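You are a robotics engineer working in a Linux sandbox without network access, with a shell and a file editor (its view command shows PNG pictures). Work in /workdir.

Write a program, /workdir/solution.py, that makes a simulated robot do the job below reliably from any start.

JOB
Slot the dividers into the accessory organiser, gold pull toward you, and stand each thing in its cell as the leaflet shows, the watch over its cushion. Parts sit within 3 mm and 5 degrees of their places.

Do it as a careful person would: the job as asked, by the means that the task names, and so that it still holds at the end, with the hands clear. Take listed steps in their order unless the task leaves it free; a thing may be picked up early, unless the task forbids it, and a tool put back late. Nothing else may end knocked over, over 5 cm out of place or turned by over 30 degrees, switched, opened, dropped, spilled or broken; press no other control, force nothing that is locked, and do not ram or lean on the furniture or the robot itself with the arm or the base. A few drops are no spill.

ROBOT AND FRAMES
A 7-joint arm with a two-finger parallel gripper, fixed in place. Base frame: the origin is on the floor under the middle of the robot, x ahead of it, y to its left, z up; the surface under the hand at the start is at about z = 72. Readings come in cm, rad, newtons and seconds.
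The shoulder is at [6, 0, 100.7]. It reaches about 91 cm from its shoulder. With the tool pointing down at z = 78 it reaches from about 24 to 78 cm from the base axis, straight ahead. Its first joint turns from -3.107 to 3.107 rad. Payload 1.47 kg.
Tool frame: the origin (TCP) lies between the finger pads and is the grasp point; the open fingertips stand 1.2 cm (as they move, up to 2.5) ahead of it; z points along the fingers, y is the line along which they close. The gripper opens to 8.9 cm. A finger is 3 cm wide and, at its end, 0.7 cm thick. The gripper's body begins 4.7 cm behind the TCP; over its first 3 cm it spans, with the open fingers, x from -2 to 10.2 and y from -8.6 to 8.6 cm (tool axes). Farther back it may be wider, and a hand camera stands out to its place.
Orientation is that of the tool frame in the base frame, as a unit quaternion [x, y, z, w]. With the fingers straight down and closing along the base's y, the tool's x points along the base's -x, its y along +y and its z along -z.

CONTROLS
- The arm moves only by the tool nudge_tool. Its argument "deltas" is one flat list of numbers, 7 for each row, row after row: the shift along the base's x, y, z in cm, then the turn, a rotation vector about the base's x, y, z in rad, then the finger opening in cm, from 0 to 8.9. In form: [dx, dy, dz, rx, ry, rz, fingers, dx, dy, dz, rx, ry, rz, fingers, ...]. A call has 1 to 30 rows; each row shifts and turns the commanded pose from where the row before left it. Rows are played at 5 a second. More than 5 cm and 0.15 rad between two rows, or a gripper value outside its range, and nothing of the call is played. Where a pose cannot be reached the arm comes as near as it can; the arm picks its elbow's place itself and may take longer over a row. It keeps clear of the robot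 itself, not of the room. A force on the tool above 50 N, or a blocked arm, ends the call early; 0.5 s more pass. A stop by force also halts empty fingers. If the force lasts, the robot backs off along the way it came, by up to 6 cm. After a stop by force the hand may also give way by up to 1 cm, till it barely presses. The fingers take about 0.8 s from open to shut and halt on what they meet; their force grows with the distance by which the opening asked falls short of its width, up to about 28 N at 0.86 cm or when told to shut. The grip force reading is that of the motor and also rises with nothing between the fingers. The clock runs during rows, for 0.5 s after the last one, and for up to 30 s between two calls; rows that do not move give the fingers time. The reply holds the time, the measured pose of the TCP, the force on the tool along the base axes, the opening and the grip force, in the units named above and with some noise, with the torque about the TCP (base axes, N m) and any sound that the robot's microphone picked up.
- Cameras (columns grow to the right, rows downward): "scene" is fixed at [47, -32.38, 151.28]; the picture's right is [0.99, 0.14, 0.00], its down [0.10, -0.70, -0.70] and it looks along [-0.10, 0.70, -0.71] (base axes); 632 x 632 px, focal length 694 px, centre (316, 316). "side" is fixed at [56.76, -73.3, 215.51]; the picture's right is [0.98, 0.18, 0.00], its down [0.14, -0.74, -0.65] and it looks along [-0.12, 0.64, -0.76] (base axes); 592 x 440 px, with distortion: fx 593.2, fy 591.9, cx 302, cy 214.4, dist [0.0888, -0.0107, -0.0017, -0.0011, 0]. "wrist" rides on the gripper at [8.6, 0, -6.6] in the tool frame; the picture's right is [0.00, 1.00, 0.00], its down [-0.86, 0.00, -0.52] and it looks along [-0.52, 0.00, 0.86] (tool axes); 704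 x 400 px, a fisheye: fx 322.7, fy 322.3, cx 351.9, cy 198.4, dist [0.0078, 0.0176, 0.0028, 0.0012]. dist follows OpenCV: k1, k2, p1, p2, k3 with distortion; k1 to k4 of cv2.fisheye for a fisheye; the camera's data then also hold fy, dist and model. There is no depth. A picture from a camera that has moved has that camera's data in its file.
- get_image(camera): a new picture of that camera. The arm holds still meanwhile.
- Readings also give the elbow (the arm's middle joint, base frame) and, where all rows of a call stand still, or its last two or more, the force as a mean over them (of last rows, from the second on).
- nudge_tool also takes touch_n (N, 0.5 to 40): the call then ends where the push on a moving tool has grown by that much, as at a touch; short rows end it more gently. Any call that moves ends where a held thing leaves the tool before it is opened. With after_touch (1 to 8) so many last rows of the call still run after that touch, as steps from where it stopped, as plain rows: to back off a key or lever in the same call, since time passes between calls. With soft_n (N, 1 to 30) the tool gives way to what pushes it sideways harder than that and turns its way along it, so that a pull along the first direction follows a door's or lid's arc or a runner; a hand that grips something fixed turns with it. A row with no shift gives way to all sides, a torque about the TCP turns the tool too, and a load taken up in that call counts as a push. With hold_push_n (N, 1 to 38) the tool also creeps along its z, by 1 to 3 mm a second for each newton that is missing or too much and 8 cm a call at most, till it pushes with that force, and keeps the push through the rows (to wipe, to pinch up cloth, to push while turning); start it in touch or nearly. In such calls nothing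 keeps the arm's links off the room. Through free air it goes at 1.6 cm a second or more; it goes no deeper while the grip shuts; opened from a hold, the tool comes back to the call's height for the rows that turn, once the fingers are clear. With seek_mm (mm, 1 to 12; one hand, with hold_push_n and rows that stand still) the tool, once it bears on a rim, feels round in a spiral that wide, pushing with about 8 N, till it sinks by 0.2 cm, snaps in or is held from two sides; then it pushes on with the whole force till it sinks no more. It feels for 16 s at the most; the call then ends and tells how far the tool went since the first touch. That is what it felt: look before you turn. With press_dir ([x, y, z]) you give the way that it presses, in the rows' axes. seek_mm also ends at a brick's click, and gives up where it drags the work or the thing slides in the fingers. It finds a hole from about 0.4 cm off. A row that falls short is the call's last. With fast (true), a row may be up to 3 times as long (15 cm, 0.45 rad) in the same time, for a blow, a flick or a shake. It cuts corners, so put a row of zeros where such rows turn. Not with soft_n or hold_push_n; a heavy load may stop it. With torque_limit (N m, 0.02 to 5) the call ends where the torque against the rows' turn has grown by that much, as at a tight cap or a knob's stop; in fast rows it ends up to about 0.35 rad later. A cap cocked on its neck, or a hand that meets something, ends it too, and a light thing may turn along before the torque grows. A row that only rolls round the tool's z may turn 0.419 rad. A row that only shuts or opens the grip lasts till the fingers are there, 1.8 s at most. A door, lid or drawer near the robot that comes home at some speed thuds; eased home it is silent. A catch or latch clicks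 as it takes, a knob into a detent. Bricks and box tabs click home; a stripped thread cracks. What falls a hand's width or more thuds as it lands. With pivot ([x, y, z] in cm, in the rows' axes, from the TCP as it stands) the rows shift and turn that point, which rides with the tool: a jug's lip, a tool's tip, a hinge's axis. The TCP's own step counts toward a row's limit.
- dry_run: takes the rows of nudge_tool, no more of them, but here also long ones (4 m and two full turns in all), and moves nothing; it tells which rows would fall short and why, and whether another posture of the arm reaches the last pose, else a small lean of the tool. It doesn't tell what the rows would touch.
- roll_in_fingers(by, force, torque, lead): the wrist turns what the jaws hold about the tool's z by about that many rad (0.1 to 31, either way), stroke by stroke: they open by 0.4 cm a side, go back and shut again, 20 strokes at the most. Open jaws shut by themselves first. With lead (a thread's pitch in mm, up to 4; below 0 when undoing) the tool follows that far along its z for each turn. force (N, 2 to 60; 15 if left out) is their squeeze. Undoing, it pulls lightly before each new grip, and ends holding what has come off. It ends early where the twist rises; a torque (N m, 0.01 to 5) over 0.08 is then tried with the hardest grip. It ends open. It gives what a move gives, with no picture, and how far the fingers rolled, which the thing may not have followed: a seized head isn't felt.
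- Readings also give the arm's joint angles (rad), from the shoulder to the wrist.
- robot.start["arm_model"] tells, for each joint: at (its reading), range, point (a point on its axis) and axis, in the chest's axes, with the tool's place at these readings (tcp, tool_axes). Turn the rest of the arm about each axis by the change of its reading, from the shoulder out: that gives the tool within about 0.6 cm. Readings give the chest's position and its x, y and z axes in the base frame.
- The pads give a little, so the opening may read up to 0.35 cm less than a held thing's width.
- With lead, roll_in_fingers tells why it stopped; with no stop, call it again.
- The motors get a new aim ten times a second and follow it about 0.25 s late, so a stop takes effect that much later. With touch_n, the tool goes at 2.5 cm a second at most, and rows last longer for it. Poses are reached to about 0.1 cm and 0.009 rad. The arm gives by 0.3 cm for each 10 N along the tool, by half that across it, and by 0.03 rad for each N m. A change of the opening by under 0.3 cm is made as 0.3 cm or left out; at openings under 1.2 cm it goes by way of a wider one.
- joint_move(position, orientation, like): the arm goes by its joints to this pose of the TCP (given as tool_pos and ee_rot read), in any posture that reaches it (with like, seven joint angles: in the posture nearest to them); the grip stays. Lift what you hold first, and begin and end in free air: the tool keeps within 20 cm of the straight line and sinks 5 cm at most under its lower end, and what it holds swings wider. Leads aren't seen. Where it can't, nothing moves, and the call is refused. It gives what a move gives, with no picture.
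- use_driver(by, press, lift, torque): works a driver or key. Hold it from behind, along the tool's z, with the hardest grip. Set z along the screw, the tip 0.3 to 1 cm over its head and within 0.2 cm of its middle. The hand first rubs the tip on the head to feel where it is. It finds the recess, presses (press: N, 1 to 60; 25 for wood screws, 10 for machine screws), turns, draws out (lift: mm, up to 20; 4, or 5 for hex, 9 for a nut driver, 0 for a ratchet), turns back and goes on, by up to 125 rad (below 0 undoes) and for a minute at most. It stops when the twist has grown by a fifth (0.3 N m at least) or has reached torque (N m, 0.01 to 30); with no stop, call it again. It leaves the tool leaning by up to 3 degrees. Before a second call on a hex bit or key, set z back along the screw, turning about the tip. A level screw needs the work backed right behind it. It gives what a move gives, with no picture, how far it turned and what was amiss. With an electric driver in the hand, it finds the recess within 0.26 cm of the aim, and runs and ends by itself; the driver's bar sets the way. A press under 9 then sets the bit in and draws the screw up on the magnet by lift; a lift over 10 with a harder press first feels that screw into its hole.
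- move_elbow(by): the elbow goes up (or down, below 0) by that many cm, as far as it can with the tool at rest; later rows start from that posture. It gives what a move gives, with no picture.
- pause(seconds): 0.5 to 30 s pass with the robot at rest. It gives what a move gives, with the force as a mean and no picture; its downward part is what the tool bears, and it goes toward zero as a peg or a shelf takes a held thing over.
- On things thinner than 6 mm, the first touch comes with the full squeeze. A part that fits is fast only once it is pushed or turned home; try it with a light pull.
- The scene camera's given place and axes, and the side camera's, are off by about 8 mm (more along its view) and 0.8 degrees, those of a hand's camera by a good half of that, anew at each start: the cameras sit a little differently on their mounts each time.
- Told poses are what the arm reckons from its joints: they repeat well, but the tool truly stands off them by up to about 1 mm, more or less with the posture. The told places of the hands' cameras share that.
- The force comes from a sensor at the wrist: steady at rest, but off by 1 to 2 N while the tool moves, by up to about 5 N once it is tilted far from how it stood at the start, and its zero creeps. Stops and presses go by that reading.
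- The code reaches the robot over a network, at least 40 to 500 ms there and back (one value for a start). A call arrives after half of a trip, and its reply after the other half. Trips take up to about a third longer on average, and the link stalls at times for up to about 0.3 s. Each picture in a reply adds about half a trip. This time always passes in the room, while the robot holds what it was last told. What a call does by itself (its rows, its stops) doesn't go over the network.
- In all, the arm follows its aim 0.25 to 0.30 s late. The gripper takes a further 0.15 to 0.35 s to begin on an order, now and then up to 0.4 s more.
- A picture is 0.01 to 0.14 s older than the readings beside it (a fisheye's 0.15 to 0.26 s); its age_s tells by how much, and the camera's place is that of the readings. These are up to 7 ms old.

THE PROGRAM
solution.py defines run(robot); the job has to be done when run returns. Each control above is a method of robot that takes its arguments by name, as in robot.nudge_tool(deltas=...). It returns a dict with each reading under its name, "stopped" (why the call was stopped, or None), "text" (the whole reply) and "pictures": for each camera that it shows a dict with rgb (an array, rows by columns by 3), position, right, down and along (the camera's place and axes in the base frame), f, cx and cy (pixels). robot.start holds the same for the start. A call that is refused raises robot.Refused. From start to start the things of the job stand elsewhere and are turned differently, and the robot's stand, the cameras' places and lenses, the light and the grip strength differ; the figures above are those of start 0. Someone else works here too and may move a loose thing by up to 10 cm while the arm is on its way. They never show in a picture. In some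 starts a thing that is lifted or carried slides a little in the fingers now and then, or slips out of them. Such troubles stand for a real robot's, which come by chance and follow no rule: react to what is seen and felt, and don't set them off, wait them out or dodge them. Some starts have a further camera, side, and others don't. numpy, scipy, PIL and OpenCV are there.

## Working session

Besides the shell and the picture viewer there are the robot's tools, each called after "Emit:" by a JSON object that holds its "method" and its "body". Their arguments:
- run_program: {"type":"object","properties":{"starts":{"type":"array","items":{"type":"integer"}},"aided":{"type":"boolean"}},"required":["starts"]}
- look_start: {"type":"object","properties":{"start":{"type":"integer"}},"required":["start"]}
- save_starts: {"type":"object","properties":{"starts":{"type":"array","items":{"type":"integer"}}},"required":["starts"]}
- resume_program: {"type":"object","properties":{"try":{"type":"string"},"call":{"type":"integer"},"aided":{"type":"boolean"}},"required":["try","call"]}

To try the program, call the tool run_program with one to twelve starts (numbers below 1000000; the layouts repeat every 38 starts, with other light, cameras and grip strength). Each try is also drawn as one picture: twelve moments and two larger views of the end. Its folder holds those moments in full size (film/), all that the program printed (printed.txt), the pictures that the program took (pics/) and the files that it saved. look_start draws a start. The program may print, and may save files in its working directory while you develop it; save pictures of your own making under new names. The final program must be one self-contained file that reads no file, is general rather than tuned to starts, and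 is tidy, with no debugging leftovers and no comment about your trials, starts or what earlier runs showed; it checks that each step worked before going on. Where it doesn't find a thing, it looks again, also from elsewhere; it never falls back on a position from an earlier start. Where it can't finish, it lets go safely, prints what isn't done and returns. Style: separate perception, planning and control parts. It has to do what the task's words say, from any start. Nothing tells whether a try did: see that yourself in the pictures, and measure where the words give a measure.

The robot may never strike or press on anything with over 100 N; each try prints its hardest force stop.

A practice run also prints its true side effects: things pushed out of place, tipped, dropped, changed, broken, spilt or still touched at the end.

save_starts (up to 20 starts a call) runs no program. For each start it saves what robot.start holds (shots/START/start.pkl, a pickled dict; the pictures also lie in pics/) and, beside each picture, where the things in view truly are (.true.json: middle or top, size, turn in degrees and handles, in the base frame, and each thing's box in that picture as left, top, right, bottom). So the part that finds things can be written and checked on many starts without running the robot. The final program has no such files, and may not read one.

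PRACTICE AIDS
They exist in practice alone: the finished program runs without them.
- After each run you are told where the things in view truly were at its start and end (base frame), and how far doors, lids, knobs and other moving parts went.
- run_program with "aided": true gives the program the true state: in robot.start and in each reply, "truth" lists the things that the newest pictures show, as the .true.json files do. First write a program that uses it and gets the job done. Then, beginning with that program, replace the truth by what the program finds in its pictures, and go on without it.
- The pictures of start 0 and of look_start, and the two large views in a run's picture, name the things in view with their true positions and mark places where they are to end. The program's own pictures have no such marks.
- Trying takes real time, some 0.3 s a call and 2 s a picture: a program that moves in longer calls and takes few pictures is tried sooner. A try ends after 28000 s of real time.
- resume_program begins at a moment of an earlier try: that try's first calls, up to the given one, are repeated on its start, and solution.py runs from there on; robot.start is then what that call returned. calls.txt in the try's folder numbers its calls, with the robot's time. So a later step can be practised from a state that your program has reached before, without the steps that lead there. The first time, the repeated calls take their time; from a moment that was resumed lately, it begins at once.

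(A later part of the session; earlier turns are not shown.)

```bash
cd /workdir && ls && wc -l src/*.py && cmp solution.py tmp/solution_032.py && echo same && cat src/g_reach.py
```

```text
belts.py
bias.py
build.py
cal.py
chk.py
col.py
col2.py
col3.py
dbg.py
dev.py
drops.py
e1.py
e2.py
e3.py
e4.py
ed.py
ends.py
fp.py
geo.py
inhand.py
lg.sh
mem.py
mont.py
p1.py
p2.py
p3.py
p4.py
p5.py
pics
replay.py
resume.py
rp.py
runs
score.py
sheet.py
shots
slides.py
slog.py
solution.py
src
sreg.py
start0
t1.py
t10.py
t11.py
t12.py
t13.py
t14.py
t15.py
t16.py
t17.py
t2.py
t3.py
t4.py
t5.py
t6.py
t7.py
t8.py
t9.py
tilt.py
tmp
tr.py
tr2.py
v1.py
v2.py
v3.py
v4.py
v5.py
v6.py
wrap.py
x1.py
x2.py
x3.py
x4.py
x5.py
xlib.py
   171 src/a_geometry.py
   194 src/b_kit.py
   183 src/c_view.py
   201 src/d_fit.py
   345 src/e_find.py
   175 src/f_scene.py
    84 src/g_reach.py
   380 src/h_grasp.py
   180 src/i_plan.py
    87 src/j_arm.py
   370 src/k_job.py
  2370 total
same


# ======================================================================================
# Planning
# ======================================================================================

def pointing_down(heading):
    """Tool orientation with the fingers straight down and the camera on the heading's side."""
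    return turn(heading * Z) @ np.diag([1.0, -1, -1])


def lean_and_heading(R):
    lean = swing(-Z, R[:, 2])
    upright = turn(-lean) @ R
    return lean, np.arctan2(upright[1, 0], upright[0, 0])


class Kinematics:
    """Which tool poses the arm reaches with its elbow up, and the straight ways between them."""

    def __init__(self, start):
        model = start['arm_model']
        chest = Pose(np.array(start['chest axes']).T, start['chest position'])
        self.zero = np.array(model['at'])
        self.axes, self.points = np.array(model['axis']) @ chest.R.T, chest.apply(model['point'])
        self.tool = chest @ Pose(np.array(model['tool_axes']).T, model['tcp'])
        self.shoulder = self.points[1]
        self.low, self.high = (np.array(model['range']) + (0.2, -0.2)).T
        self.low[3:6], self.high[4] = (0.55, -1.4, 0.05), 1.4  # keep off the stretched elbow and the straight wrist

    def bearing(self, point):
        return np.arctan2(point[1] - self.shoulder[1], point[0] - self.shoulder[0])

    def inward(self, point):
        return unit((self.shoulder - point) * (1, 1, 0))

    def forward(self, joints):
        R, p = np.tile(np.eye(3), (len(joints), 1, 1)), np.zeros((len(joints), 3))
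        axes, points = [], []
        for axis, point, angle in zip(self.axes, self.points, (joints - self.zero).T):
            axes.append(R @ axis)
            points.append(R @ point + p)
            R = R @ Rotation.from_rotvec(np.outer(angle, axis)).as_matrix()
            p = points[-1] - R @ point
        return R @ self.tool.R, R @ self.tool.p + p, np.stack(axes, 1), np.stack(points, 1)

    def solve(self, poses):
        """Joint angles for tool poses, and which of the poses are reached."""
        goal_R, goal_p = np.array([q.R for q in poses]), np.array([q.p for q in poses])
        joints = np.tile([0, 0, 0, 1.5, 0, 1.4, 0.0], (len(poses), 1))
        joints[:, 0] = self.bearing((goal_p - 20 * goal_R[:, :, 2]).T)
        joints[:, 6] = wrap(joints[:, 0] - np.arctan2(goal_R[:, 1, 0] + goal_R[:, 0, 1],
                                                      goal_R[:, 0, 0] - goal_R[:, 1, 1]))
        free = [0, 1, 3, 4, 5, 6]
        for _ in range(16):
            R, p, axes, points = self.forward(joints)
            error = np.hstack([(goal_p - p) / 30, Rotation.from_matrix(goal_R @ R.transpose(0, 2, 1)).as_rotvec()])
            slope = np.concatenate([np.cross(axes, p[:, None] - points) / 30, axes], 2)[:, free]
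            damped = slope @ slope.transpose(0, 2, 1) + 2e-3 * np.eye(6)
            step = np.linalg.solve(damped, slope @ error[..., None])[..., 0]
            joints[:, free] += step / np.maximum(np.abs(step).max(1, keepdims=True) / 0.4, 1)
        joints[:, 6] = wrap(joints[:, 6])
        off_base = np.linalg.norm(goal_p[:, :2] - self.shoulder[:2], axis=1) > 20
        return joints, (np.abs(error).max(1) < 3e-3) & off_base & np.all((joints > self.low) & (joints < self.high), 1)

    def reaches(self, poses):
        return self.solve(poses)[1]

    def line(self, a, b, step=4.5, angle=0.14):
        """Poses from a on to b, turning the way that keeps the last joint within its range."""
        (lean_a, heading_a), (lean_b, heading_b) = lean_and_heading(a.R), lean_and_heading(b.R)
        spin = wrap(heading_b - heading_a)
        if abs(spin) > 0.3:
            bearing_a, bearing_b = self.bearing(a.p - 20 * a.R[:, 2]), self.bearing(b.p - 20 * b.R[:, 2])
            spin = wrap(bearing_b - bearing_a) - wrap(bearing_b - heading_b) + wrap(bearing_a - heading_a)
        count = int(np.ceil(max(np.linalg.norm(b.p - a.p) / step,
                                np.hypot(spin, np.linalg.norm(lean_b - lean_a)) / angle, 1)))
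        while True:
            poses = [Pose(turn(lean_a + t * (lean_b - lean_a)) @ pointing_down(heading_a + t * spin),
                          a.p + t * (b.p - a.p))
                     for t in np.arange(1, count + 1) / count]
            if all(q.gap_to(r)[1] <= angle + 0.005 for q, r in zip([a] + poses, poses)):
                return poses
            count += 1
```

```bash
cd /workdir && cat src/i_plan.py
```

```text
# Views all over the board: the camera's x and y on it, then heading, pitch and roll in degrees.
# The spread of turns and leans is what shows how the camera sits on its mount.
SURVEY = [(-32, -6, 160, 20, 0), (-20, 6, 90, 20, 0), (-4, -14, -20, -15, 0), (2, 10, 90, 35, 0),
          (14, -18, -10, 0, 30), (22, -8, 30, 20, 0), (24, 18, 90, 25, 0), (48, 10, 90, 10, 30),
          (48, -4, 10, -10, 0), (36, -14, 170, 15, -30), (26, 4, 190, 20, 0), (6, -2, 170, -15, 0)]
SURVEY_HEIGHT = 29.0  # over the board: above the leaflet


class Planner:
    def __init__(self, kinematics, scene):
        self.kinematics, self.scene = kinematics, scene

    def room(self, *without):
        return Room(self.scene.board, [body.skin for body in self.scene.bodies(*without)])

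    def roomy(self, pose):
        """Whether the hand may sway by a few cm at a pose."""
        room, spread = self.room(), hand_shape(FULL_OPENING)
        return all(room.clearance(spread, pose.shifted(3 * way)) > 1 for way in (X, -X, Y, -Y, -Z))

    # ---- where to look from

    def survey_poses(self, shift=(0, 0)):
        board, poses = self.scene.board.pose, []
        for x, y, heading, pitch, roll in SURVEY:
            R = pointing_down(board.yaw + heading * DEG) @ turn(pitch * DEG * Y) @ turn(roll * DEG * X)
            place = board.apply((x + shift[0], y + shift[1], SURVEY_HEIGHT)) - R @ CAMERA_MOUNT.p * (1, 1, 0)
            tries = [Pose(R, place + d * self.kinematics.inward(place))
                     for d in (0, 4, -4, 8, -8, 12, -12, 16, 20, 24, 28)]
            poses += [pose for pose, ok in zip(tries, self.kinematics.reaches(tries)) if ok][:1]
        return poses

    def viewpoint(self, target, heading, offset):
        """A free tool pose with the camera as near as may be to an offset (ahead, aside, up) from a target."""
        wish, tries = target + turn(heading * Z) @ offset, []
        for pull, rise, spin, off_axis in itertools.product((0, 3, 6, 10, 15, -5, -10), (0, 5),
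                                                            (0, 25, -25, 55, -55, 90, -90, 140, -140), (None, 36)):
            eye = wish + pull * self.kinematics.inward(wish) + rise * Z
            upright = pointing_down(heading + spin * DEG)
            x, y, z = (target - eye) @ upright
            fore, side = np.arctan2(-x, z), np.arctan2(y, np.hypot(x, z))
            pitch = (np.clip(fore, 14 * DEG, 32 * DEG) if off_axis is None else off_axis * DEG) - fore
            R = upright @ turn(pitch * Y) @ turn((np.clip(side, -0.5, 0.5) - side) * X)
            tries.append((abs(pull) / 5 + rise / 4 + abs(spin) / 60 + abs(pitch), Pose(R, eye - R @ CAMERA_MOUNT.p)))
        poses = [pose for _, pose in sorted(tries, key=lambda t: t[0])]
        room, spread = self.room(), hand_shape(FULL_OPENING)
        low = self.scene.board.pose.p[2] + CARRY_HEIGHT - 0.5
        free = (pose for pose, ok in zip(poses, self.kinematics.reaches(poses))
                if ok and pose.apply(spread.corners)[:, 2].min() > low and room.clearance(spread, pose) > 1.5)
        return next(free, None)

    def close_views(self, body):
        """Poses from which to measure a body."""
        heading = self.kinematics.bearing(body.middle)
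        if body.kind is TRAY:
            offsets = [(13, 9, 23), (13, -9, 23), (1, 0, 25)]
            heading = self.scene.board.pose.yaw + np.pi / 2
        elif body.kind.plate:
            offsets = [(10, 6, 19), (-6, -6, 19)]
            heading += wrap(np.arctan2(body.pose.R[1, 0], body.pose.R[0, 0]) + np.pi / 2 - heading, np.pi)
        else:
            offsets = [(5.5, 7.5, 17.5), (5.5, -7.5, 17.5)]
        poses = [self.viewpoint(body.middle, heading, np.array(o, float)) for o in offsets]
        if body.kind is WATCH and self.scene.parts.index(body) in self.scene.tumbled:
            dial = np.arctan2(-body.pose.R[1, 1], -body.pose.R[0, 1])
            poses += [self.viewpoint(body.middle, dial, np.array([15.0, side, 16.0])) for side in (-4, 4)]
        return [pose for pose in poses if pose]

    # ---- how to get there

    def gauge(self, opening, load):
        """A function that gives the free room at a tool pose. A load is a body with its pose in the tool frame."""
        room, shapes = self.room(*([load[0]] if load else [])), [(hand_shape(opening), Pose())]
        if load:
            shapes.append((crate(load[0].kind), load[1]))
        return lambda pose: min(room.clearance(shape, pose @ place) for shape, place in shapes)

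    def way_up(self, start, end, opening, load):
        """Poses that raise a load; from near the table's edge it is first brought inward, if there is room."""
        board, clearance, line = self.scene.board.pose, self.gauge(opening, load), self.kinematics.line
        for inward, aside in itertools.product(np.arange(FRONT_STRIP - board.local(start.p)[1], 2, -3),
                                               (0, 4, -4, 8, -8)):
            shift = board.R @ (aside, inward, 0)
            poses = line(start, start.shifted(shift), 1.5) + line(start.shifted(shift), end.shifted(shift), 2.0)
            if all(clearance(pose) > 0.8 for pose in poses) and self.kinematics.reaches(poses).all():
                return poses
        return line(start, end, 2.0)

    def route(self, start, end, opening, load=None):
        """Poses that lead from start to end through free air."""
        clearance = self.gauge(opening, load)

        def stepped_back(pose, rise, pull):
            lean = lean_and_heading(pose.R)[0] * min(pull / 16, 1)
            return pose.turned(-lean).shifted(rise * Z + pull * self.kinematics.inward(pose.p))
        needed, rated = min(1.9 if load else 1.3, clearance(start), clearance(end)) - 0.05, []
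        for rise, pull in ((0, 0), (3, 0), (3, 6), (7, 3), (7, 12), (3, -8), (14, 8), (14, 20), (20, 14)):
            detour = [stepped_back(start, rise, pull), stepped_back(end, rise, pull)] if rise else []
            stops = [start, *detour, end]
            poses = [pose for a, b in zip(stops, stops[1:])
                     for pose in self.kinematics.line(a, b, 2.5 if load else 4.5)]
            joints, _ = self.kinematics.solve(poses)
            beyond = np.mean((joints[:, 3] < 0.45) | (joints[:, 3] > 3.05) | (np.abs(joints[:, 6]) > 3.0))
            flaw = 5 * max(0, needed - min(map(clearance, poses))) + 3 * beyond
            if not flaw:
                return poses
            rated.append((flaw + 0.01 * rise, poses))
        return min(rated, key=lambda r: r[0])[1]

    # ---- how to move a part

    def mover(self, body, gone=()):
        return Mover(self.kinematics, self.scene, body, gone)

    def touch_up(self, step):
        """A move that sets a part down again at its place."""
        mover = self.mover(self.scene.parts[step])
        if mover.margin(mover.body.pose) < -0.5:
            return None
        return mover.straight_to(mover.site(self.scene.goal(step)))

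    def transfer(self, step):
        """The next move toward a step's goal: one of its own part, or one that takes a neighbour out of the way."""
        scene, body = self.scene, self.scene.parts[step]
        if move := self.mover(body).advance(step):
            return move
        ends = np.array([body.middle, scene.goal(step).apply(body.kind.middle)])
        near = [(scene.in_place(k), np.linalg.norm(ends - part.middle, axis=1).min(), part)
                for k, part in enumerate(scene.parts) if part and part is not body and part not in scene.seated()]
        near = [part for placed, distance, part in sorted(near, key=lambda n: n[1] + 4 * n[0])
                if distance < body.kind.reach + 10]
        for count in range(1, min(len(near), 5) + 1):
            if self.mover(body, near[:count]).advance(step):
                clearings = (self.mover(other).aside(body.middle) for other in reversed(near[:count]))
                return next(filter(None, clearings), None)
        return None

    # ---- how to turn the organiser

    def turning(self):
        """A grip on a wall and the tool poses that turn the organiser's pull toward the robot, just off the board."""
        tray, board = self.scene.tray, self.scene.board.pose
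        room, start = self.room(tray, *self.scene.contents()), board.inv() @ tray.pose
        points = board.local(room.points)

        def margin(states, lift):
            abreast = (points[:, 2] > lift - 0.8) & (points[:, 2] < lift + 5)
            flat = np.unique((points[abreast, :2] * 2).round() / 2, axis=0)
            x, y = (flat[np.abs(flat[:, 0]) < 32] - states[:, None, :2]).transpose(2, 0, 1)
            c, s = np.cos(states[:, 2:]), np.sin(states[:, 2:])
            u, v = np.abs(c * x + s * y), c * y - s * x
            walls = np.maximum(u - TRAY_HALF[0], np.abs(v) - TRAY_HALF[1])
            return np.minimum(walls, np.maximum(u - 2.1, np.abs(v + TRAY_HALF[1]) - 1.3)).min(1, initial=9.0)

        def sweep(*stops):
            return np.vstack([np.linspace(a, b, 2 + int(max(np.linalg.norm((b - a)[:2]) / 2, abs(b - a)[2] / 0.1)))[1:]
                              for a, b in itertools.pairwise(np.array(stops, float))])
        spots = np.array(list(itertools.product(np.arange(-8, 8.1), np.arange(-8, 6.1), [0])))
        end = spots[np.argmax(np.minimum(margin(spots, 0), 5) - 0.25 * np.linalg.norm(spots - Y, axis=1))]
        source = self.mover(tray).site(tray.pose, 0.2)
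        takes = sorted(filter(None, map(source.contact, source.reached)), key=lambda t: t.cost + t.grasp.cost)[:40]
        for lift, yaw in itertools.product((0.5, 4.0, CARRY_HEIGHT),
                                           (start.yaw, start.yaw - np.copysign(2 * np.pi, start.yaw))):
            first = (*start.p[:2], yaw)
            ways = [sweep(first, (x, y, a * yaw), (x, y, (1 - a) * yaw), end) for x, y, _ in spots[::2]
                    for a in (1, 0.75, 0.5)]
            least = min(1.2, margin(np.array([first]), lift)[0] - 0.3)
            margins = [margin(way, lift).min() for way in ways]
            best = int(np.argmax([min(m, 2.5) - 0.01 * len(way) for m, way in zip(margins, ways)]))
            if margins[best] < least:
                continue
            for take in takes:
                tools = [board @ Pose.flat(x, y, start.p[2] + lift, a) @ take.grasp.tool for x, y, a in ways[best]]
                joints, reached = self.kinematics.solve([take.tool, *tools])
                if (reached.all() and np.abs(np.diff(joints, axis=0)).max() < 1
                        and all(room.clearance(hand_shape(TRAY_WALL), tool) > 0.7 for tool in tools)):
                    return source, take, lift, tools
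        return None
```

```bash
cd /workdir && cat src/j_arm.py
```

```text
# ======================================================================================
# Control
# ======================================================================================

class Trouble(Exception):
    """A step did not go as planned."""


class Impasse(Trouble):
    """No way is known to do a step."""


class Arm:
    """The robot's controls in terms of tool poses."""

    def __init__(self, robot, kinematics):
        self.robot, self.kinematics = robot, kinematics
        self.reading, self.asked = robot.start, FULL_OPENING
        self.aim = self.pose  # where the rows have put the commanded pose

    @property
    def pose(self):
        return Pose(Rotation.from_quat(self.reading['ee_rot']).as_matrix(), self.reading['tool_pos'])

    @property
    def opening(self):
        return self.reading['width']

    @property
    def wrench(self):
        return np.r_[self.reading['contact_force'], self.reading['moment']]

    def note(self, reading):
        """Take in a reply. The tool scatters a little about its aim, so small misses count only in part."""
        self.reading = reading
        distance, angle = self.aim.gap_to(self.pose)
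        share = 1.0 if reading['stopped'] or distance > 0.3 or angle > 0.02 else 0.3
        turned = self.aim.turned(share * turn_vector(self.pose.R @ self.aim.R.T))
        self.aim = turned.shifted(share * (self.pose.p - self.aim.p))

    def follow(self, poses, rest=0, **options):
        """Go through the poses and rest for some rows. Tells whether nothing stopped the arm."""
        poses = list(poses) + [poses[-1] if poses else self.aim] * rest
        for k in range(0, len(poses), 30):
            stops = [self.aim, *poses[k:k + 30]]
            rows = [[*(b.p - a.p), *turn_vector(b.R @ a.R.T), self.asked] for a, b in itertools.pairwise(stops)]
            try:
                reading = self.robot.nudge_tool(deltas=np.ravel(rows).tolist(), **options)
            except self.robot.Refused:
                return False
            self.aim = stops[-1]
            if reading['stopped'] or k + 30 >= len(poses):
                self.note(reading)
                return not reading['stopped']

    def go(self, goal, step=2.0, rest=0):
        return self.follow(self.kinematics.line(self.aim, goal, step), rest)

    def feel(self, goal, step, push):
        """Go straight to a pose unless something is touched. Tells whether nothing was."""
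        return self.follow(self.kinematics.line(self.aim, goal, step), touch_n=push)

    def is_at(self, goal, slack=0.25):
        distance, angle = self.pose.gap_to(goal)
        return distance < slack and angle < slack / 8

    def grip(self, opening):
        opening = float(np.clip(opening, 0, FULL_OPENING))
        if opening != self.asked:
            self.asked = opening
            self.follow([], 1)

    def tidy_posture(self):
        """Bring the elbow back up if it has wandered, since the plans count on that posture."""
        joints, reached = self.kinematics.solve([self.pose])
        if reached[0] and np.abs(joints[0] - self.reading['joint angles'])[[2, 6]].max() > 0.3:
            try:
                self.note(self.robot.joint_move(position=self.reading['tool_pos'], orientation=self.reading['ee_rot'],
                                                like=joints[0].tolist()))
            except self.robot.Refused:
                return
            self.follow([], 2)

    def picture(self):
        return self.robot.get_image(camera='wrist')['pictures']['wrist']
```

```bash
cd /workdir && cat src/k_job.py
```

```text
@dataclass
class Load:
    """A body between the fingers."""
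    body: Body
    held: Pose  # its pose in the tool frame
    width: float  # what the opening reads while it is there
    site: Site  # where it was taken from
    tool: Pose
    opening: float


class Eyes:
    """Takes the hand's camera round the table and keeps the scene up to date."""

    def __init__(self, hand, scene, planner):
        self.hand, self.scene, self.planner = hand, scene, planner
        self.searches = 0
        self.tray_in_doubt = False

    def look(self, poses):
        views = []
        for pose in poses:
            self.hand.travel(pose, FULL_OPENING)
            self.hand.tidy_posture()
            views.append(self.hand.view())
        return views

    def look_all_over(self):
        """Views of the whole table, each time from other places."""
        shift = ((0, 0), (5, 5), (-4, -5))[self.searches % 3]
        self.searches += 1
        return self.look(self.planner.survey_poses(shift))

    def survey(self, pictures):
        scene, shoulder = self.scene, self.planner.kinematics.shoulder
        fixed_views = [View(picture) for camera, picture in pictures.items() if camera != 'wrist']
        scene.board = find_board(fixed_views, shoulder, TABLE_HEIGHT)
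        for _ in range(3):
            views = self.look_all_over()
            if scene.calibrate(views, shoulder):
                return scene.search(views)
        raise Trouble('the board and the leaflet are not found')

    def search(self):
        views = self.look_all_over()
        self.scene.check_others(views)
        self.scene.search(views)

    def measure_tray(self):
        """Find the organiser and measure it from close by. Gives the views."""
        for _ in range(3):
            if self.scene.tray is None:
                self.search()
            if tray := self.scene.tray:
                views = self.look(self.planner.close_views(tray))
                if self.scene.refit(tray, views):
                    self.tray_in_doubt = False
                    return views
                self.scene.lose(tray)
        raise Impasse('the organiser is not found')

    def measure(self, step):
        """Find a step's part and measure it from close by."""
        scene = self.scene
        for looks_left in (3, 2, 1, 0):
            if scene.parts[step] is None or scene.search_due:
                self.search()
            if scene.tray is None or self.tray_in_doubt:
                self.inspect()
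            if part := scene.parts[step]:
                inside = scene.in_organiser(part)
                views = self.look(self.planner.close_views(scene.tray if inside and part.kind.plate else part))
                if inside:
                    scene.refit(scene.tray, views)
                if not scene.refit(part, views, True):
                    scene.lose(part)
                scene.check_others(views, part)
                if scene.parts[step] and scene.tray and not (scene.search_due and looks_left > 1):
                    return part
        raise Impasse('it is not found')

    def inspect(self):
        """Measure the organiser and all that is in it."""
        views = self.measure_tray()
        for part in filter(self.scene.may_move, self.scene.contents()):
            if not self.scene.refit(part, views):
                self.scene.lose(part)


class Hand:
    """Moves about, picks up and sets down, and checks each of these by feel and sight."""

    def __init__(self, arm, scene, planner):
        self.arm, self.scene, self.planner = arm, scene, planner
        self.load = None
        self.sight_error = np.zeros(3)  # by how much the camera sees things beside their true places
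        self.last_put = None

    def view(self):
        return View(self.arm.picture(), self.arm.opening, self.scene.mount_error, self.scene.balance)

    def tidy_posture(self):
        if not self.load and self.planner.roomy(self.arm.pose):
            self.arm.tidy_posture()

    def check_load(self):
        if self.load and self.arm.reading['stopped']:
            self.arm.follow([], 3)
        if self.load and self.arm.opening < self.load.width - 0.25:
            self.scene.lose(self.load.body, dropped=True)
            self.load = None
            raise Trouble('it slipped out of the fingers')

    def move(self, poses, rest=0):
        """Follow poses on which nothing should be in the way."""
        free = self.arm.follow(poses, rest)
        self.check_load()
        if not free:
            raise Trouble('the arm was stopped on its way')

    def go(self, goal, step=2.0):
        self.move(self.planner.kinematics.line(self.arm.aim, goal, step))

    def travel(self, goal, opening=None):
        """Go to a pose through free air. Tells whether it was reached."""
        arm, load = self.arm, self.load and (self.load.body, self.load.held)
        if opening is not None:
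            arm.asked = opening
        for _ in range(2):
            self.move(self.planner.route(arm.aim, goal, max(arm.asked, arm.opening), load), 2)
            if arm.is_at(goal, 0.6):
                return True
            self.tidy_posture()
        return False

    def reach_in(self, contact):
        """Feel the open fingers in round a part. Gives the tool pose at which to shut them, if they got there."""
        arm, tool, grasp = self.arm, contact.tool, contact.grasp
        high, near, deepest = (tool @ Pose(p=depth * Z) for depth in (-4, -0.4 * grasp.sink, grasp.sink))
        if arm.feel(high, 0.5, 5) and arm.feel(near, 0.3, 4) and (not grasp.sink or arm.feel(deepest, 0.06, 3)):
            return deepest if arm.is_at(deepest) else None
        # The fingertips advance as they shut, so they need that much room over what they touched.
        depth = tool.local(arm.pose.p)[2] - 0.03 - fingertip_lead(grasp.width) + fingertip_lead(contact.opening)
        if depth < (-0.1 if grasp.sink else -0.7):
            return None
        arm.go(tool @ Pose(p=depth * Z))
        return arm.aim

    def take(self, body, site, contact):
        """Grip a body and check that it is between the fingers."""
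        arm, width, above = self.arm, contact.grasp.width, site.withdrawn(contact.tool)
        if not self.travel(above, FULL_OPENING):
            self.scene.failed_grips.append(contact.tool)
            raise Trouble('it is out of reach')
        if not self.scene.still_there(body, self.view()):
            raise Trouble('it has moved')
        arm.grip(contact.opening)
        if tool := self.reach_in(contact):
            arm.grip(width - 1)
        if not tool or abs(arm.opening - width + body.kind.give) > min(0.25 + body.kind.give, 0.45 * width):
            self.scene.note_failed_grip(body, contact.tool)
            self.let_go(contact.opening, above)
            raise Trouble('the grip is wrong' if tool else 'the fingers met something')
        depth = contact.tool.local(tool.p)[2]
        self.load = Load(body, (contact.grasp.tool @ Pose(p=depth * Z)).inv(), arm.opening, site, tool, contact.opening)

    def let_go(self, opening, above):
        arm = self.arm
        if self.load:
            self.scene.relocate(self.load.body, arm.pose @ self.load.held)
        self.load = None
        arm.grip(opening)
        arm.go(arm.aim @ Pose(p=-3 * Z), 0.5)
        arm.go(above)

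    def lower(self, rest):
        """Lower the load till it touches. Gives how far above its resting pose the tool then is."""
        arm = self.arm
        if arm.pose.p[2] < rest.p[2] + 1.7 or arm.feel(rest.shifted(1.5 * Z), 0.3, 4):
            arm.feel(rest.shifted(-0.9 * Z), 0.1, 3)
        self.check_load()
        return arm.pose.p[2] - rest.p[2]

    def slot_in(self, rest):
        """Ease a divider into its slots, stepping aside from whatever it meets on the way.

        Heights are those of the tool over its resting pose. The slots' mouths are met at 3 cm and a
        crossing divider's notches at 1.5 cm, or higher by as much as the divider has slid in the fingers.
        """
        arm, axes = self.arm, (rest @ self.load.held).levelled().R
        arm.feel(rest.shifted(5 * Z), 0.4, 4)
        self.move([], 3)
        free, aim, stalls = arm.wrench, rest, 0
        for _ in range(24):
            arm.feel(aim.shifted(-0.8 * Z), 0.1, 2.5)
            if arm.pose.p[2] < rest.p[2] + 2.2:
                arm.feel(aim.shifted(-0.9 * Z), 0.06, 6.5)
            self.check_load()
            height = arm.pose.p[2] - rest.p[2]
            self.move([arm.aim.shifted(-0.08 * Z)], 3)
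            force, torque = (arm.wrench - free).reshape(2, 3) @ axes
            if height < 0.35 or (height < 1.3 and force[2] > 1.5):
                return
            if np.linalg.norm(force) < 0.9:
                continue
            # A load on one end shows as a torque; the slots' slanted mouths push the divider toward their middle.
            push = np.array([force[0] + torque[1] / 0.09, force[1]])
            step = 0.08 * push / max(np.abs(push).max(), 0.8)
            if abs(force[1]) < 0.7:
                stalls += 1
                step[1] += (stalls % 4 == 0) * (0.07 if height > 2.5 else 0.025) * stalls * (-1) ** (stalls // 4)
            offset = np.clip((aim.p - rest.p) @ axes[:, :2] + step, -0.7, 0.7)
            aim = Pose(aim.R, rest.p + axes[:, :2] @ offset).turned(np.clip(2 * torque[2], -0.25, 0.25) * DEG * Z)
            self.move([aim.shifted((height + 0.12) * Z)], 1)
        raise Trouble('it does not go into its slots')

    def carry_out(self, move):
        body, arm = move.body, self.arm
        self.take(body, move.source, move.take)
        taken, across = self.load.tool, move.put.tool.R[:, 1]
        goal = move.put.tool @ (self.load.held @ move.take.grasp.tool).inv()
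        goal = goal.shifted(-across * (across @ self.sight_error))
        self.go(taken.shifted(2.4 * Z), 0.4)
        self.move(self.planner.way_up(arm.aim, move.source.lifted(taken), arm.opening, (body, self.load.held)))
        if not self.travel(move.target.lifted(goal)):
            raise Trouble('its place is out of reach')
        body.pose = arm.pose @ self.load.held
        if self.scene.in_organiser(body) and not self.scene.still_there(self.scene.tray, self.view()):
            raise Trouble('the organiser has moved')
        if move.final and body.kind.plate:
            self.slot_in(goal)
        elif self.lower(goal) > 1.9:
            raise Trouble('something is in the way at its place')
        self.let_go(move.put.opening, move.target.withdrawn(goal))
        self.last_put = (body, body.middle, across) if move.final and not body.kind.plate else None

    def learn_aim(self, part):
        """The pads centre what they set down; if it is then seen beside them, the camera errs by that much."""
        if self.last_put and self.last_put[0] is part:
            _, middle, across = self.last_put
            seen = across @ (part.middle - middle)
            if abs(seen) < 0.45 and part.pose.tilt < 3 * DEG:
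                self.sight_error += 0.5 * across * (seen - across @ self.sight_error)
        self.last_put = None

    def turn_organiser(self, site, contact, lift, tools):
        tray = self.scene.tray
        self.take(tray, site, contact)
        self.go(contact.tool.shifted(lift * Z), 0.3)
        self.move(tools, 1)
        self.lower(tools[-1].shifted(-lift * Z))
        self.let_go(contact.opening, site.withdrawn(self.arm.pose))
        self.scene.relocate(tray, tray.pose.levelled())

    def come_clear(self):
        """After trouble: put back what is held, and rise clear of the table's things."""
        arm, load, safe = self.arm, self.load, self.scene.board.pose.p[2] + CARRY_HEIGHT
        if load and load.body.kind is not TRAY:
            with contextlib.suppress(Trouble):
                self.go(arm.aim.shifted(max(safe - (arm.aim @ load.held).p[2], 0) * Z), 0.6)
                self.travel(load.site.lifted(load.tool))
                self.lower(load.tool)
                self.let_go(load.opening, load.site.withdrawn(load.tool))
        if self.load:
            arm.feel(arm.aim.shifted((safe - CARRY_HEIGHT - arm.aim.p[2]) * Z), 0.2, 3)
            self.let_go(load.opening, load.site.withdrawn(arm.pose))
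        arm.go(arm.aim.shifted(max(safe + 3 - arm.aim.p[2], 0) * Z), 1.0)


class Job:
    """Works through the leaflet's steps, and checks each before the next."""

    def __init__(self, robot):
        self.start, self.scene = robot.start, Scene()
        kinematics = Kinematics(robot.start)
        self.planner, self.arm = Planner(kinematics, self.scene), Arm(robot, kinematics)
        self.hand = Hand(self.arm, self.scene, self.planner)
        self.eyes = Eyes(self.hand, self.scene, self.planner)
        self.touch_ups = [0] * len(LEAFLET_STEPS)

    def keep_trying(self, name, action):
        """Repeat an action till it tells that nothing is left to do."""
        patience = 12
        while patience > 0:
            patience -= 1
            try:
                if action():
                    return True
            except Trouble as trouble:
                print(f'{name}: {trouble}')
                patience -= 5 * isinstance(trouble, Impasse)
                self.hand.come_clear()
                self.eyes.tray_in_doubt = True
        return False

    def face_organiser(self):
        self.scene.check_others(self.eyes.measure_tray(), self.scene.tray)
        if self.scene.pull_faces_robot(0.6):
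            return True
        if self.scene.search_due:
            self.eyes.search()
        if not (turning := self.scene.tray and self.planner.turning()):
            raise Impasse('there is no way to turn it')
        self.hand.turn_organiser(*turning)
        return False

    def place(self, step):
        """Make the next move of a step. Tells whether there is none, or none before an earlier step is redone."""
        scene = self.scene
        self.hand.learn_aim(self.eyes.measure(step))
        if not scene.pull_faces_robot() and self.planner.turning():
            self.face_organiser()
            self.eyes.tray_in_doubt = True
            return False
        awaited = [LEAFLET_STEPS[k][0] for k in self.left_to_do(range(step))]
        if scene.in_place(step, 0.65) or RESTS_ON.get(LEAFLET_STEPS[step][0]) in awaited:
            return True
        if scene.in_place(step):
            self.touch_ups[step] += 1
            if not (move := self.touch_ups[step] <= 2 and self.planner.touch_up(step)):
                return True
        elif not (move := self.planner.transfer(step)):
            if scene.parts[step].score < SURE_FIT:  # it may be something else, so look for the part afresh
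                scene.lose(scene.parts[step])
            raise Impasse('there is no way to move it')
        self.hand.carry_out(move)
        return False

    def left_to_do(self, steps):
        return [step for step in steps if not self.scene.in_place(step)]

    def do_steps(self, steps):
        """Keep doing the earliest step that is not done, till a look at the whole shows that all are."""
        for _ in range(3):
            turns = dict.fromkeys(steps, 3)
            while due := [step for step in self.left_to_do(steps) if turns[step] > 0]:
                step, kind = due[0], LEAFLET_STEPS[due[0]][0]
                done = self.keep_trying(kind.name, partial(self.place, step))
                turns[step] -= 1 if done else 3
                if not done and (kind.plate or kind is CUSHION):  # later steps rest on this one
                    break
            self.eyes.inspect()
            if not self.left_to_do(steps):
                return True
        return False

    def work(self):
        self.eyes.survey(self.start['pictures'])
        if self.keep_trying(TRAY.name, self.face_organiser) and self.do_steps(DIVIDER_STEPS):
            self.scene.fix_dividers()
            self.do_steps(THING_STEPS)

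    def run(self):
        home = self.arm.pose
        try:
            self.work()
            self.hand.travel(home, FULL_OPENING)
        except Trouble as trouble:
            print(trouble)
            self.hand.come_clear()
        undone = [LEAFLET_STEPS[step][0].name for step in self.left_to_do(range(len(LEAFLET_STEPS)))]
        if not self.scene.pull_faces_robot():
            undone.insert(0, 'organiser with its pull toward the robot')
        print('Not in place: ' + ', '.join(undone) if undone else 'Everything is in its place.')


def run(robot):
    Job(robot).run()
```

```bash
cd /workdir && cat src/h_grasp.py
```

```text
FULL_OPENING = 8.9
CARRY_HEIGHT = 9.0  # over the board: above the tallest thing
FRONT_STRIP = -5.0  # nearer to the robot than this y on the board, what is dropped may roll off the table
MOST_LEAN = 62 * DEG
GAPS = (1.1, 0.6, 0.35, 0.2)  # between a part and each open finger


class Shape:
    """Several solids that move as one, set up for quick distances."""

    def __init__(self, solids):
        most = max(len(s.planes) for s in solids)
        planes = np.array([np.resize(s.planes, (most, 4)) for s in solids]).transpose(1, 0, 2)
        self.normals, self.offsets = planes[..., :3].reshape(-1, 3), planes[..., 3, None]
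        self.corners = np.vstack([s.points for s in solids])
        self.low, self.high = self.corners.min(0) - 2, self.corners.max(0) + 2

    def distance(self, pose, points):
        """From the shape at a pose to the nearest of the points; 2 if none is nearer."""
        local = pose.local(points)
        local = local[np.all((local > self.low) & (local < self.high), 1)].astype(np.float32)
        planes = (self.normals @ local.T).reshape(*self.offsets.shape[:2], -1) + self.offsets
        return float(planes.max(0).min(initial=2.0))


@cache
def _hand_shape(opening):
    wrist = Solid(np.vstack([circle(r, z, 8) for r, z in ((5.0, -8.5), (6.5, -14), (6.5, -30))]))
    return Shape([*finger_solids(opening), box((-2.2, 2.2), (-4.3, 4.3), (-9, -4.7)),
                  box((0, 10.2), (-2.5, 2.5), (-10, -4.7)), wrist])


def hand_shape(opening):
    return _hand_shape(round(min(opening, FULL_OPENING) * 20) / 20)


@cache
def crate(kind):
    return Shape([box(*zip(kind.points.min(0), kind.points.max(0)))])


@dataclass(eq=False)
class Grasp:
    tool: Pose  # in the part's frame
    width: float
    cost: float = 0.0
    sink: float = 0.0  # how much further the fingers feel their way, down to what the part lies on


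def hold_grasps(hold):
    """The grasps in which the pads bear on enough of a hold."""
    tip, axis = fingertip_lead(hold.width), np.arange(hold.low + 0.025, hold.high, 0.05)[:, None] * Z
    for pitch in np.array(hold.pitches) * DEG:
        R = pointing_down(0) @ turn(pitch * Y)
        spacing = 0.45 if pitch and hold.high > 2 else 0.225
        for depth in (1.0, 0.2) if 0.5 < abs(np.sin(pitch)) < 0.94 else (1.0,):
            for height in np.arange(hold.high + 0.6, hold.low - 0.6, -spacing):
                tool = Pose(R, height * Z - (tip - depth) * R[:, 2])
                x, _, z = tool.local(axis).T
                bearing = 0.05 * np.sum((np.abs(x) < 1.4) & (z < tip) & (z > tip - 3.8))
                if bearing >= 0.75:
                    yield Grasp(hold.axis @ tool, hold.width, hold.cost + min(abs(pitch) / 0.5, 2) + 0.5 * (1 - depth)
                                + 1.2 * max(0, 1.8 - bearing) + 0.1 * max(0, 2.6 - bearing))


def edge_grasps(kind):
    """Grasps on the long edges of a divider that lies flat, with the fingertips just above it."""
    for x, pitch, flip in itertools.product(np.linspace(-8, 8, 13), np.arange(-24, 25, 12) * DEG, (0, np.pi)):
        R = turn(np.pi / 2 * X) @ turn(pitch * Y) @ turn(flip * Z)
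        reach = fingertip_lead(DIVIDER_HEIGHT) + 0.3 + 1.5 * abs(np.tan(pitch))
        cost = 3 + 0.15 * abs(x) + 3 * abs(pitch)
        yield Grasp(Pose(R, kind.middle + x * X - reach * R[:, 2]), DIVIDER_HEIGHT, cost, 1.0)


@cache
def grasp_families(kind):
    """All grasps of a kind, best first. Those of one family differ only by a turn about the part's axis."""
    def fits(grasp):
        return all(hand_shape(grasp.width + 0.3).distance(grasp.tool @ Pose(p=d * Z), kind.skin) > 0.02
                   for d in (0.4, -2))
    count = 1 if kind is TRAY else kind.symmetry if kind.symmetry > 1 else 24
    spins, families = [Pose.flat(0, 0, 0, 2 * np.pi * k / count) for k in range(count)], []
    for grasp in itertools.chain(*map(hold_grasps, kind.holds), edge_grasps(kind) if kind.plate else ()):
        if kind.symmetry == 1 or fits(grasp):
            family = [replace(grasp, tool=spin @ grasp.tool) for spin in spins]
            families.append(list(filter(fits, family)) if kind.symmetry == 1 else family)
    return sorted(filter(None, families), key=lambda family: family[0].cost)


@cache
def exact_families(kind):
    """The same, for moves after which a buckle or a watch face has to point the right way."""
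    families = grasp_families(kind)
    return [[grasp] for family in families for grasp in family] if kind.symmetry == 1 else families


class Room:
    """What the hand has to keep clear of: the ground, and points on the things that stand on it."""

    def __init__(self, board, skins):
        self.board, self.points = board, np.vstack([np.empty((0, 3)), *skins])

    def around(self, point, radius):
        return Room(self.board, [self.points[np.linalg.norm(self.points - point, axis=1) < radius]])

    def headroom(self, shape, pose):
        corners = pose.apply(shape.corners)
        return (corners[:, 2] - ground_under(self.board, corners, 0.6)).min()

    def clearance(self, shape, pose):
        return min(shape.distance(pose, self.points), self.headroom(shape, pose))


@dataclass
class Contact:
    """The hand at a part that is picked up or set down."""
    grasp: Grasp
    tool: Pose
    opening: float
    leeway: float
    cost: float


@dataclass(eq=False)
class Site:
    """A part's pose, now or to come, with the ways in which the hand can get at it there."""
    kinematics: Kinematics
    room: Room
    kind: Kind
    pose: Pose
    least: float  # leeway that the fingers need
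    failed: list  # tool poses at which a grip went wrong
    gaps: tuple = GAPS

    def __post_init__(self):
        self.room = self.room.around(self.pose.p, 42)
        self.safe = self.room.board.pose.p[2] + CARRY_HEIGHT
        self.rise = max(self.safe - self.pose.apply(self.kind.points)[:, 2].min(), 3.0)
        self.rated = {}

    @cached_property
    def flat(self):
        """The pose of a divider after it has tipped flat about its lower edge, if it lies nearly so."""
        _, up, slope = self.pose.R[2]
        if abs(slope) > 0.75 * abs(up):
            return None
        tipped = self.pose.turned(np.arctan(slope / up) * self.pose.R[:, 0], self.pose.apply(self.kind.middle))
        return tipped.shifted(-abs(slope) * DIVIDER_HEIGHT / 2 * Z)

    def tool_for(self, grasp):
        """For a grasp on a divider's edges, both fingertips have to come down to the ground together."""
        return (self.flat if grasp.sink else self.pose) @ grasp.tool

    @cached_property
    def reached(self):
        """The grasps that the arm can come to, withdraw from and lift."""
        grasps = [g for family in grasp_families(self.kind) for g in family
                  if (not g.sink or self.flat) and self.pose.R[2] @ g.tool.R[:, 2] < -np.cos(MOST_LEAN)]
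        if not grasps:
            return set()
        tools = list(map(self.tool_for, grasps))
        joints, reached = self.kinematics.solve([*tools, *map(self.withdrawn, tools), *map(self.lifted, tools)])
        reached = reached.reshape(3, -1).all(0) & (np.ptp(joints.reshape(3, -1, 7), axis=0).max(1) < 1.3)
        return set(itertools.compress(grasps, reached))

    def withdrawn(self, tool):
        return tool @ Pose(p=-Z * np.clip((self.safe + 1.5 - tool.p[2]) / -tool.R[2, 2], 4.0, 12.0))

    def lifted(self, tool):
        return tool.shifted(self.rise * Z)

    def contact(self, grasp):
        """The safest opening for a grasp here, or None if there is none."""
        if grasp not in self.rated:
            self.rated[grasp] = self._rate(grasp) if grasp in self.reached else None
        return self.rated[grasp]

    def _rate(self, grasp):
        tool, shut = self.tool_for(grasp), hand_shape(grasp.width)
        headroom = self.room.headroom(shut, tool)
        if headroom < 0.25 or shut.distance(tool, self.room.points) < self.least:
            return None
        leeway, opening = -1.0, None
        for gap in self.gaps:
            if gap > leeway:
                spread = hand_shape(grasp.width + 2 * gap)
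                free = min(spread.distance(tool, self.room.points), gap, 2 * self.room.headroom(spread, tool) + 0.2)
                if free > leeway:
                    leeway, opening = free, min(grasp.width + 2 * gap, FULL_OPENING)
        if leeway < self.least:
            return None
        on_the_way = [(hand_shape(opening), tool @ Pose(p=-3 * Z)), (hand_shape(opening), self.withdrawn(tool)),
                      (shut, tool.shifted(3 * Z)), (shut, self.lifted(tool))]
        if any(shape.distance(pose, self.room.points) < min(leeway, 0.4) - 0.05 for shape, pose in on_the_way):
            return None
        lean = np.arccos(-tool.R[2, 2].clip(-1, 1))
        failures = sum(np.linalg.norm(tool.p - other.p) < 1.5 and abs(tool.R[:, 1] @ other.R[:, 1]) > 0.94
                       for other in self.failed)
        cost = ((lean / 0.7) ** 2 + 2.5 * max(0, 0.5 - leeway) + 0.3 * max(0, 1.0 - leeway)
                + 1.5 * max(0, 0.5 - headroom))
        return Contact(grasp, tool, opening, leeway, cost + 0.8 * failures)

    def best(self, family, prefer):
        """The best contact of a family of grasps, rather one with the tool turned as preferred."""
        def cost(contact):
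            return contact.cost + 0.03 * (3 - np.trace(prefer.T @ contact.tool.R))
        return min(filter(None, map(self.contact, family)), key=cost, default=None)


@dataclass
class Transfer:
    """Take a part from one site to another."""
    body: Body
    source: Site
    take: Contact
    target: Site
    put: Contact
    cost: float
    final: bool  # whether the target is the part's place in the organiser


class Mover:
    """Plans the moves of one part, as if some others were gone."""

    def __init__(self, kinematics, scene, body, gone=()):
        self.kinematics, self.scene, self.body, self.kind = kinematics, scene, body, body.kind
        others = scene.bodies(body, *gone)
        self.room = Room(scene.board, [b.skin for b in others])
        fixtures = (scene.tray, *scene.holders, *scene.seated())
        self.loose = Room(scene.board,
                          [b.skin for b in others if b not in fixtures and (self.kind, b.kind) != (WATCH, CUSHION)])
        self.source = self.site(body.pose)

    def site(self, pose, least=0.0, gaps=GAPS):
        return Site(self.kinematics, self.room, self.kind, pose, least, self.scene.failed_grips, gaps)

    def margin(self, pose):
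        """How far loose things are from the way straight down to a pose."""
        shape = Shape(self.kind.solids)
        return min(shape.distance(pose.shifted(height * Z), self.loose.points) for height in (0.5, 2, 4, 6))

    def between(self, source, target, families=grasp_families, limit=np.inf, final=False):
        """The cheapest transfer between two sites, if one costs less than the limit."""
        best, away = None, pointing_down(self.scene.board.pose.yaw + np.pi / 2)
        outward = pointing_down(self.kinematics.bearing(source.pose.p))
        tighter = target if final else source
        for family in families(self.kind):
            if family[0].cost >= limit:
                break
            if (not any(map(tighter.contact, family)) or source.reached.isdisjoint(family)
                    or not (put := target.best(family, away))):
                continue
            cost = family[0].cost + put.cost * (2 if final else 1)
            if cost < limit and (take := source.best(family, outward)) and cost + take.cost < limit:
                limit = cost + take.cost
                best = Transfer(self.body, source, take, target, put, limit, final)
        return best

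    # ---- places to put it down on the way

    def open_poses(self, yaw, roll, count):
        """Poses on the board with room all round, in easy reach and rather near the part."""
        board, R = self.scene.board.pose, turn((self.scene.board.pose.yaw + yaw * DEG) * Z) @ turn(roll * DEG * X)
        corners = (self.kind.points - self.kind.middle) @ R.T
        spots = Plan(board, BOARD_HALF - 3.5, 1.0).points().reshape(-1, 3)
        rims = spots[:, None] + resample(corners[ConvexHull(corners[:, :2]).vertices] * (1, 1, 0), 16)[0]
        free = KDTree(self.room.points[:, :2]).query(rims[..., :2])[0].min(1)
        range_off = np.abs(np.linalg.norm((spots - self.kinematics.shoulder)[:, :2], axis=1) - 48)
        merit = np.minimum(free, 5.5) - 0.2 * np.maximum(range_off - 10, 0)
        merit -= 0.02 * np.linalg.norm(spots - self.body.middle, axis=1)
        merit -= 0.2 * np.maximum(FRONT_STRIP - board.local(spots)[:, 1], 0)
        merit[(free < 1.5) | np.any(np.abs(board.local(rims)[..., :2]) > BOARD_HALF - 1, (1, 2))] = -np.inf
        poses = []
        while len(poses) < count and merit.max() > -np.inf:
            spot = spots[merit.argmax()]
            poses.append(Pose(R, spot - corners[:, 2].min() * Z - R @ self.kind.middle))
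            merit[np.linalg.norm(spots - spot, axis=1) < 6] = -np.inf
        return poses

    def open_sites(self, yaws, roll, count):
        ranks = itertools.zip_longest(*(self.open_poses(yaw, roll, count) for yaw in yaws))
        return [self.site(pose, 0.3) for rank in ranks for pose in rank if pose]

    @cached_property
    def stands(self):
        return self.open_sites({0: (0,), 1: (0, 50, -50, 100, -100), 2: (0, 90), 4: (0, 45)}[self.kind.symmetry], 0, 4)

    @cached_property
    def beds(self):
        return self.open_sites((90, 270, 45, 315, 135, 225, 0, 180), 90, 2)

    @cached_property
    def shelves(self):
        """Sites for a flat divider across a corner of the organiser, from which it can be scooped up by one end."""
        poses = []
        for signs, offset in itertools.product(itertools.product((-1, 1), (-1, 1)), (2.3, -2.3)):
            outward = unit(np.array([*signs, 0.0]))
            R = np.column_stack([np.cross(Z, outward), Z, outward])
            middle = np.r_[signs * TRAY_HALF, TRAY_HEIGHT + DIVIDER_THICKNESS / 2] - 5 * outward + offset * R[:, 0]
            poses.append(self.scene.tray.pose @ Pose(R, middle - R @ self.kind.middle))
        scoops = [(pose, self.scooping(pose)) for pose in poses if self.margin(pose) > 1]
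        rated = [(scoop.cost - 2 * min(scoop.take.leeway, 1.2), pose) for pose, scoop in scoops if scoop]
        return [self.site(pose) for _, pose in sorted(rated, key=lambda r: r[0])]

    # ---- moves

    def to_any(self, source, targets):
        return next(filter(None, (self.between(source, target) for target in targets)), None)

    def straight_to(self, target):
        return self.between(self.source, target, exact_families, final=True)

    def toward(self, target):
        """The move to the part's place, or the first of two by way of a stand if that is much safer."""
        best = self.straight_to(target)
        limit = best.cost - 1.5 if best else np.inf
        if limit < 3 or (best and self.kind.plate):
            return best
        for k, stand in enumerate(self.stands):
            onward = self.between(stand, target, exact_families, limit, True)
            if first := onward and self.between(self.source, stand, exact_families, limit - onward.cost):
                best, limit = first, first.cost + onward.cost
            if best and k >= 2:
                break
        return best

    def scooping(self, pose):
        """A move that stands up a divider whose top edge juts out: the lower finger tips it into the grip."""
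        if abs(pose.R[2, 2]) > 0.4:
            return None
        up, angle = pose.R[:, 1] * np.sign(pose.R[2, 1]), 31 * DEG - np.arcsin(pose.R[2, 2])
        tipping = angle * np.cross(pose.R[:, 2], up)
        tipped = pose.turned(tipping, pose.apply(DIVIDER_HEIGHT * Z))
        tipped = tipped.shifted(DIVIDER_HEIGHT * np.tan(angle) * turn(tipping) @ up)
        return self.to_any(self.site(tipped, 0.3, (2.5,)), self.stands)

    def raising(self, source):
        """A move that stands the part up in the open; for a flat divider, the next of two that do."""
        move = self.to_any(source, self.stands)
        if self.kind.plate:
            return move or self.scooping(source.pose) or self.to_any(source, self.shelves)
        return move

    def laying(self):
        """A move that lays the part down in the open, so that it can be raised from there."""
        for bed in self.beds:
            targets = [bed]
            if self.kind.plate:  # held by its faces, it is let go aslant and falls flat
                top_edge = bed.pose.apply((0, -0.2, DIVIDER_HEIGHT))
                targets.append(self.site(bed.pose.turned(45 * DEG * bed.pose.R[:, 0], top_edge)))
            if (move := self.to_any(self.source, targets)) and self.raising(bed):
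                return move
        return None

    def fetching_out(self):
        """A move that takes a part which stands on its head in a cell into the open, just as it is."""
        if self.body.pose.tilt < 150 * DEG or not self.scene.in_organiser(self.body):
            return None
        return self.to_any(self.source, self.open_sites((0, 90), 180, 2))

    def advance(self, step):
        """The part's own next move toward its place."""
        goal, tumbled = self.scene.goal(step), step in self.scene.tumbled
        if self.margin(self.body.pose) < -0.5 or self.margin(goal) < -0.1:
            return None
        move = None if tumbled else self.toward(self.site(goal))
        if not move and (tumbled or self.body.pose.tilt > 25 * DEG):
            return self.raising(self.source) or self.fetching_out() or self.laying()
        return move

    def aside(self, point):
        """A move that takes the part well away from a point."""
        def far(sites):
            return [site for site in sites
                    if np.linalg.norm(site.pose.apply(self.kind.middle) - point) > 8 + self.kind.reach]
        if self.margin(self.body.pose) < -0.5:
            return None
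        return self.to_any(self.source, far(self.stands)) or self.to_any(self.source, far(self.beds))
```

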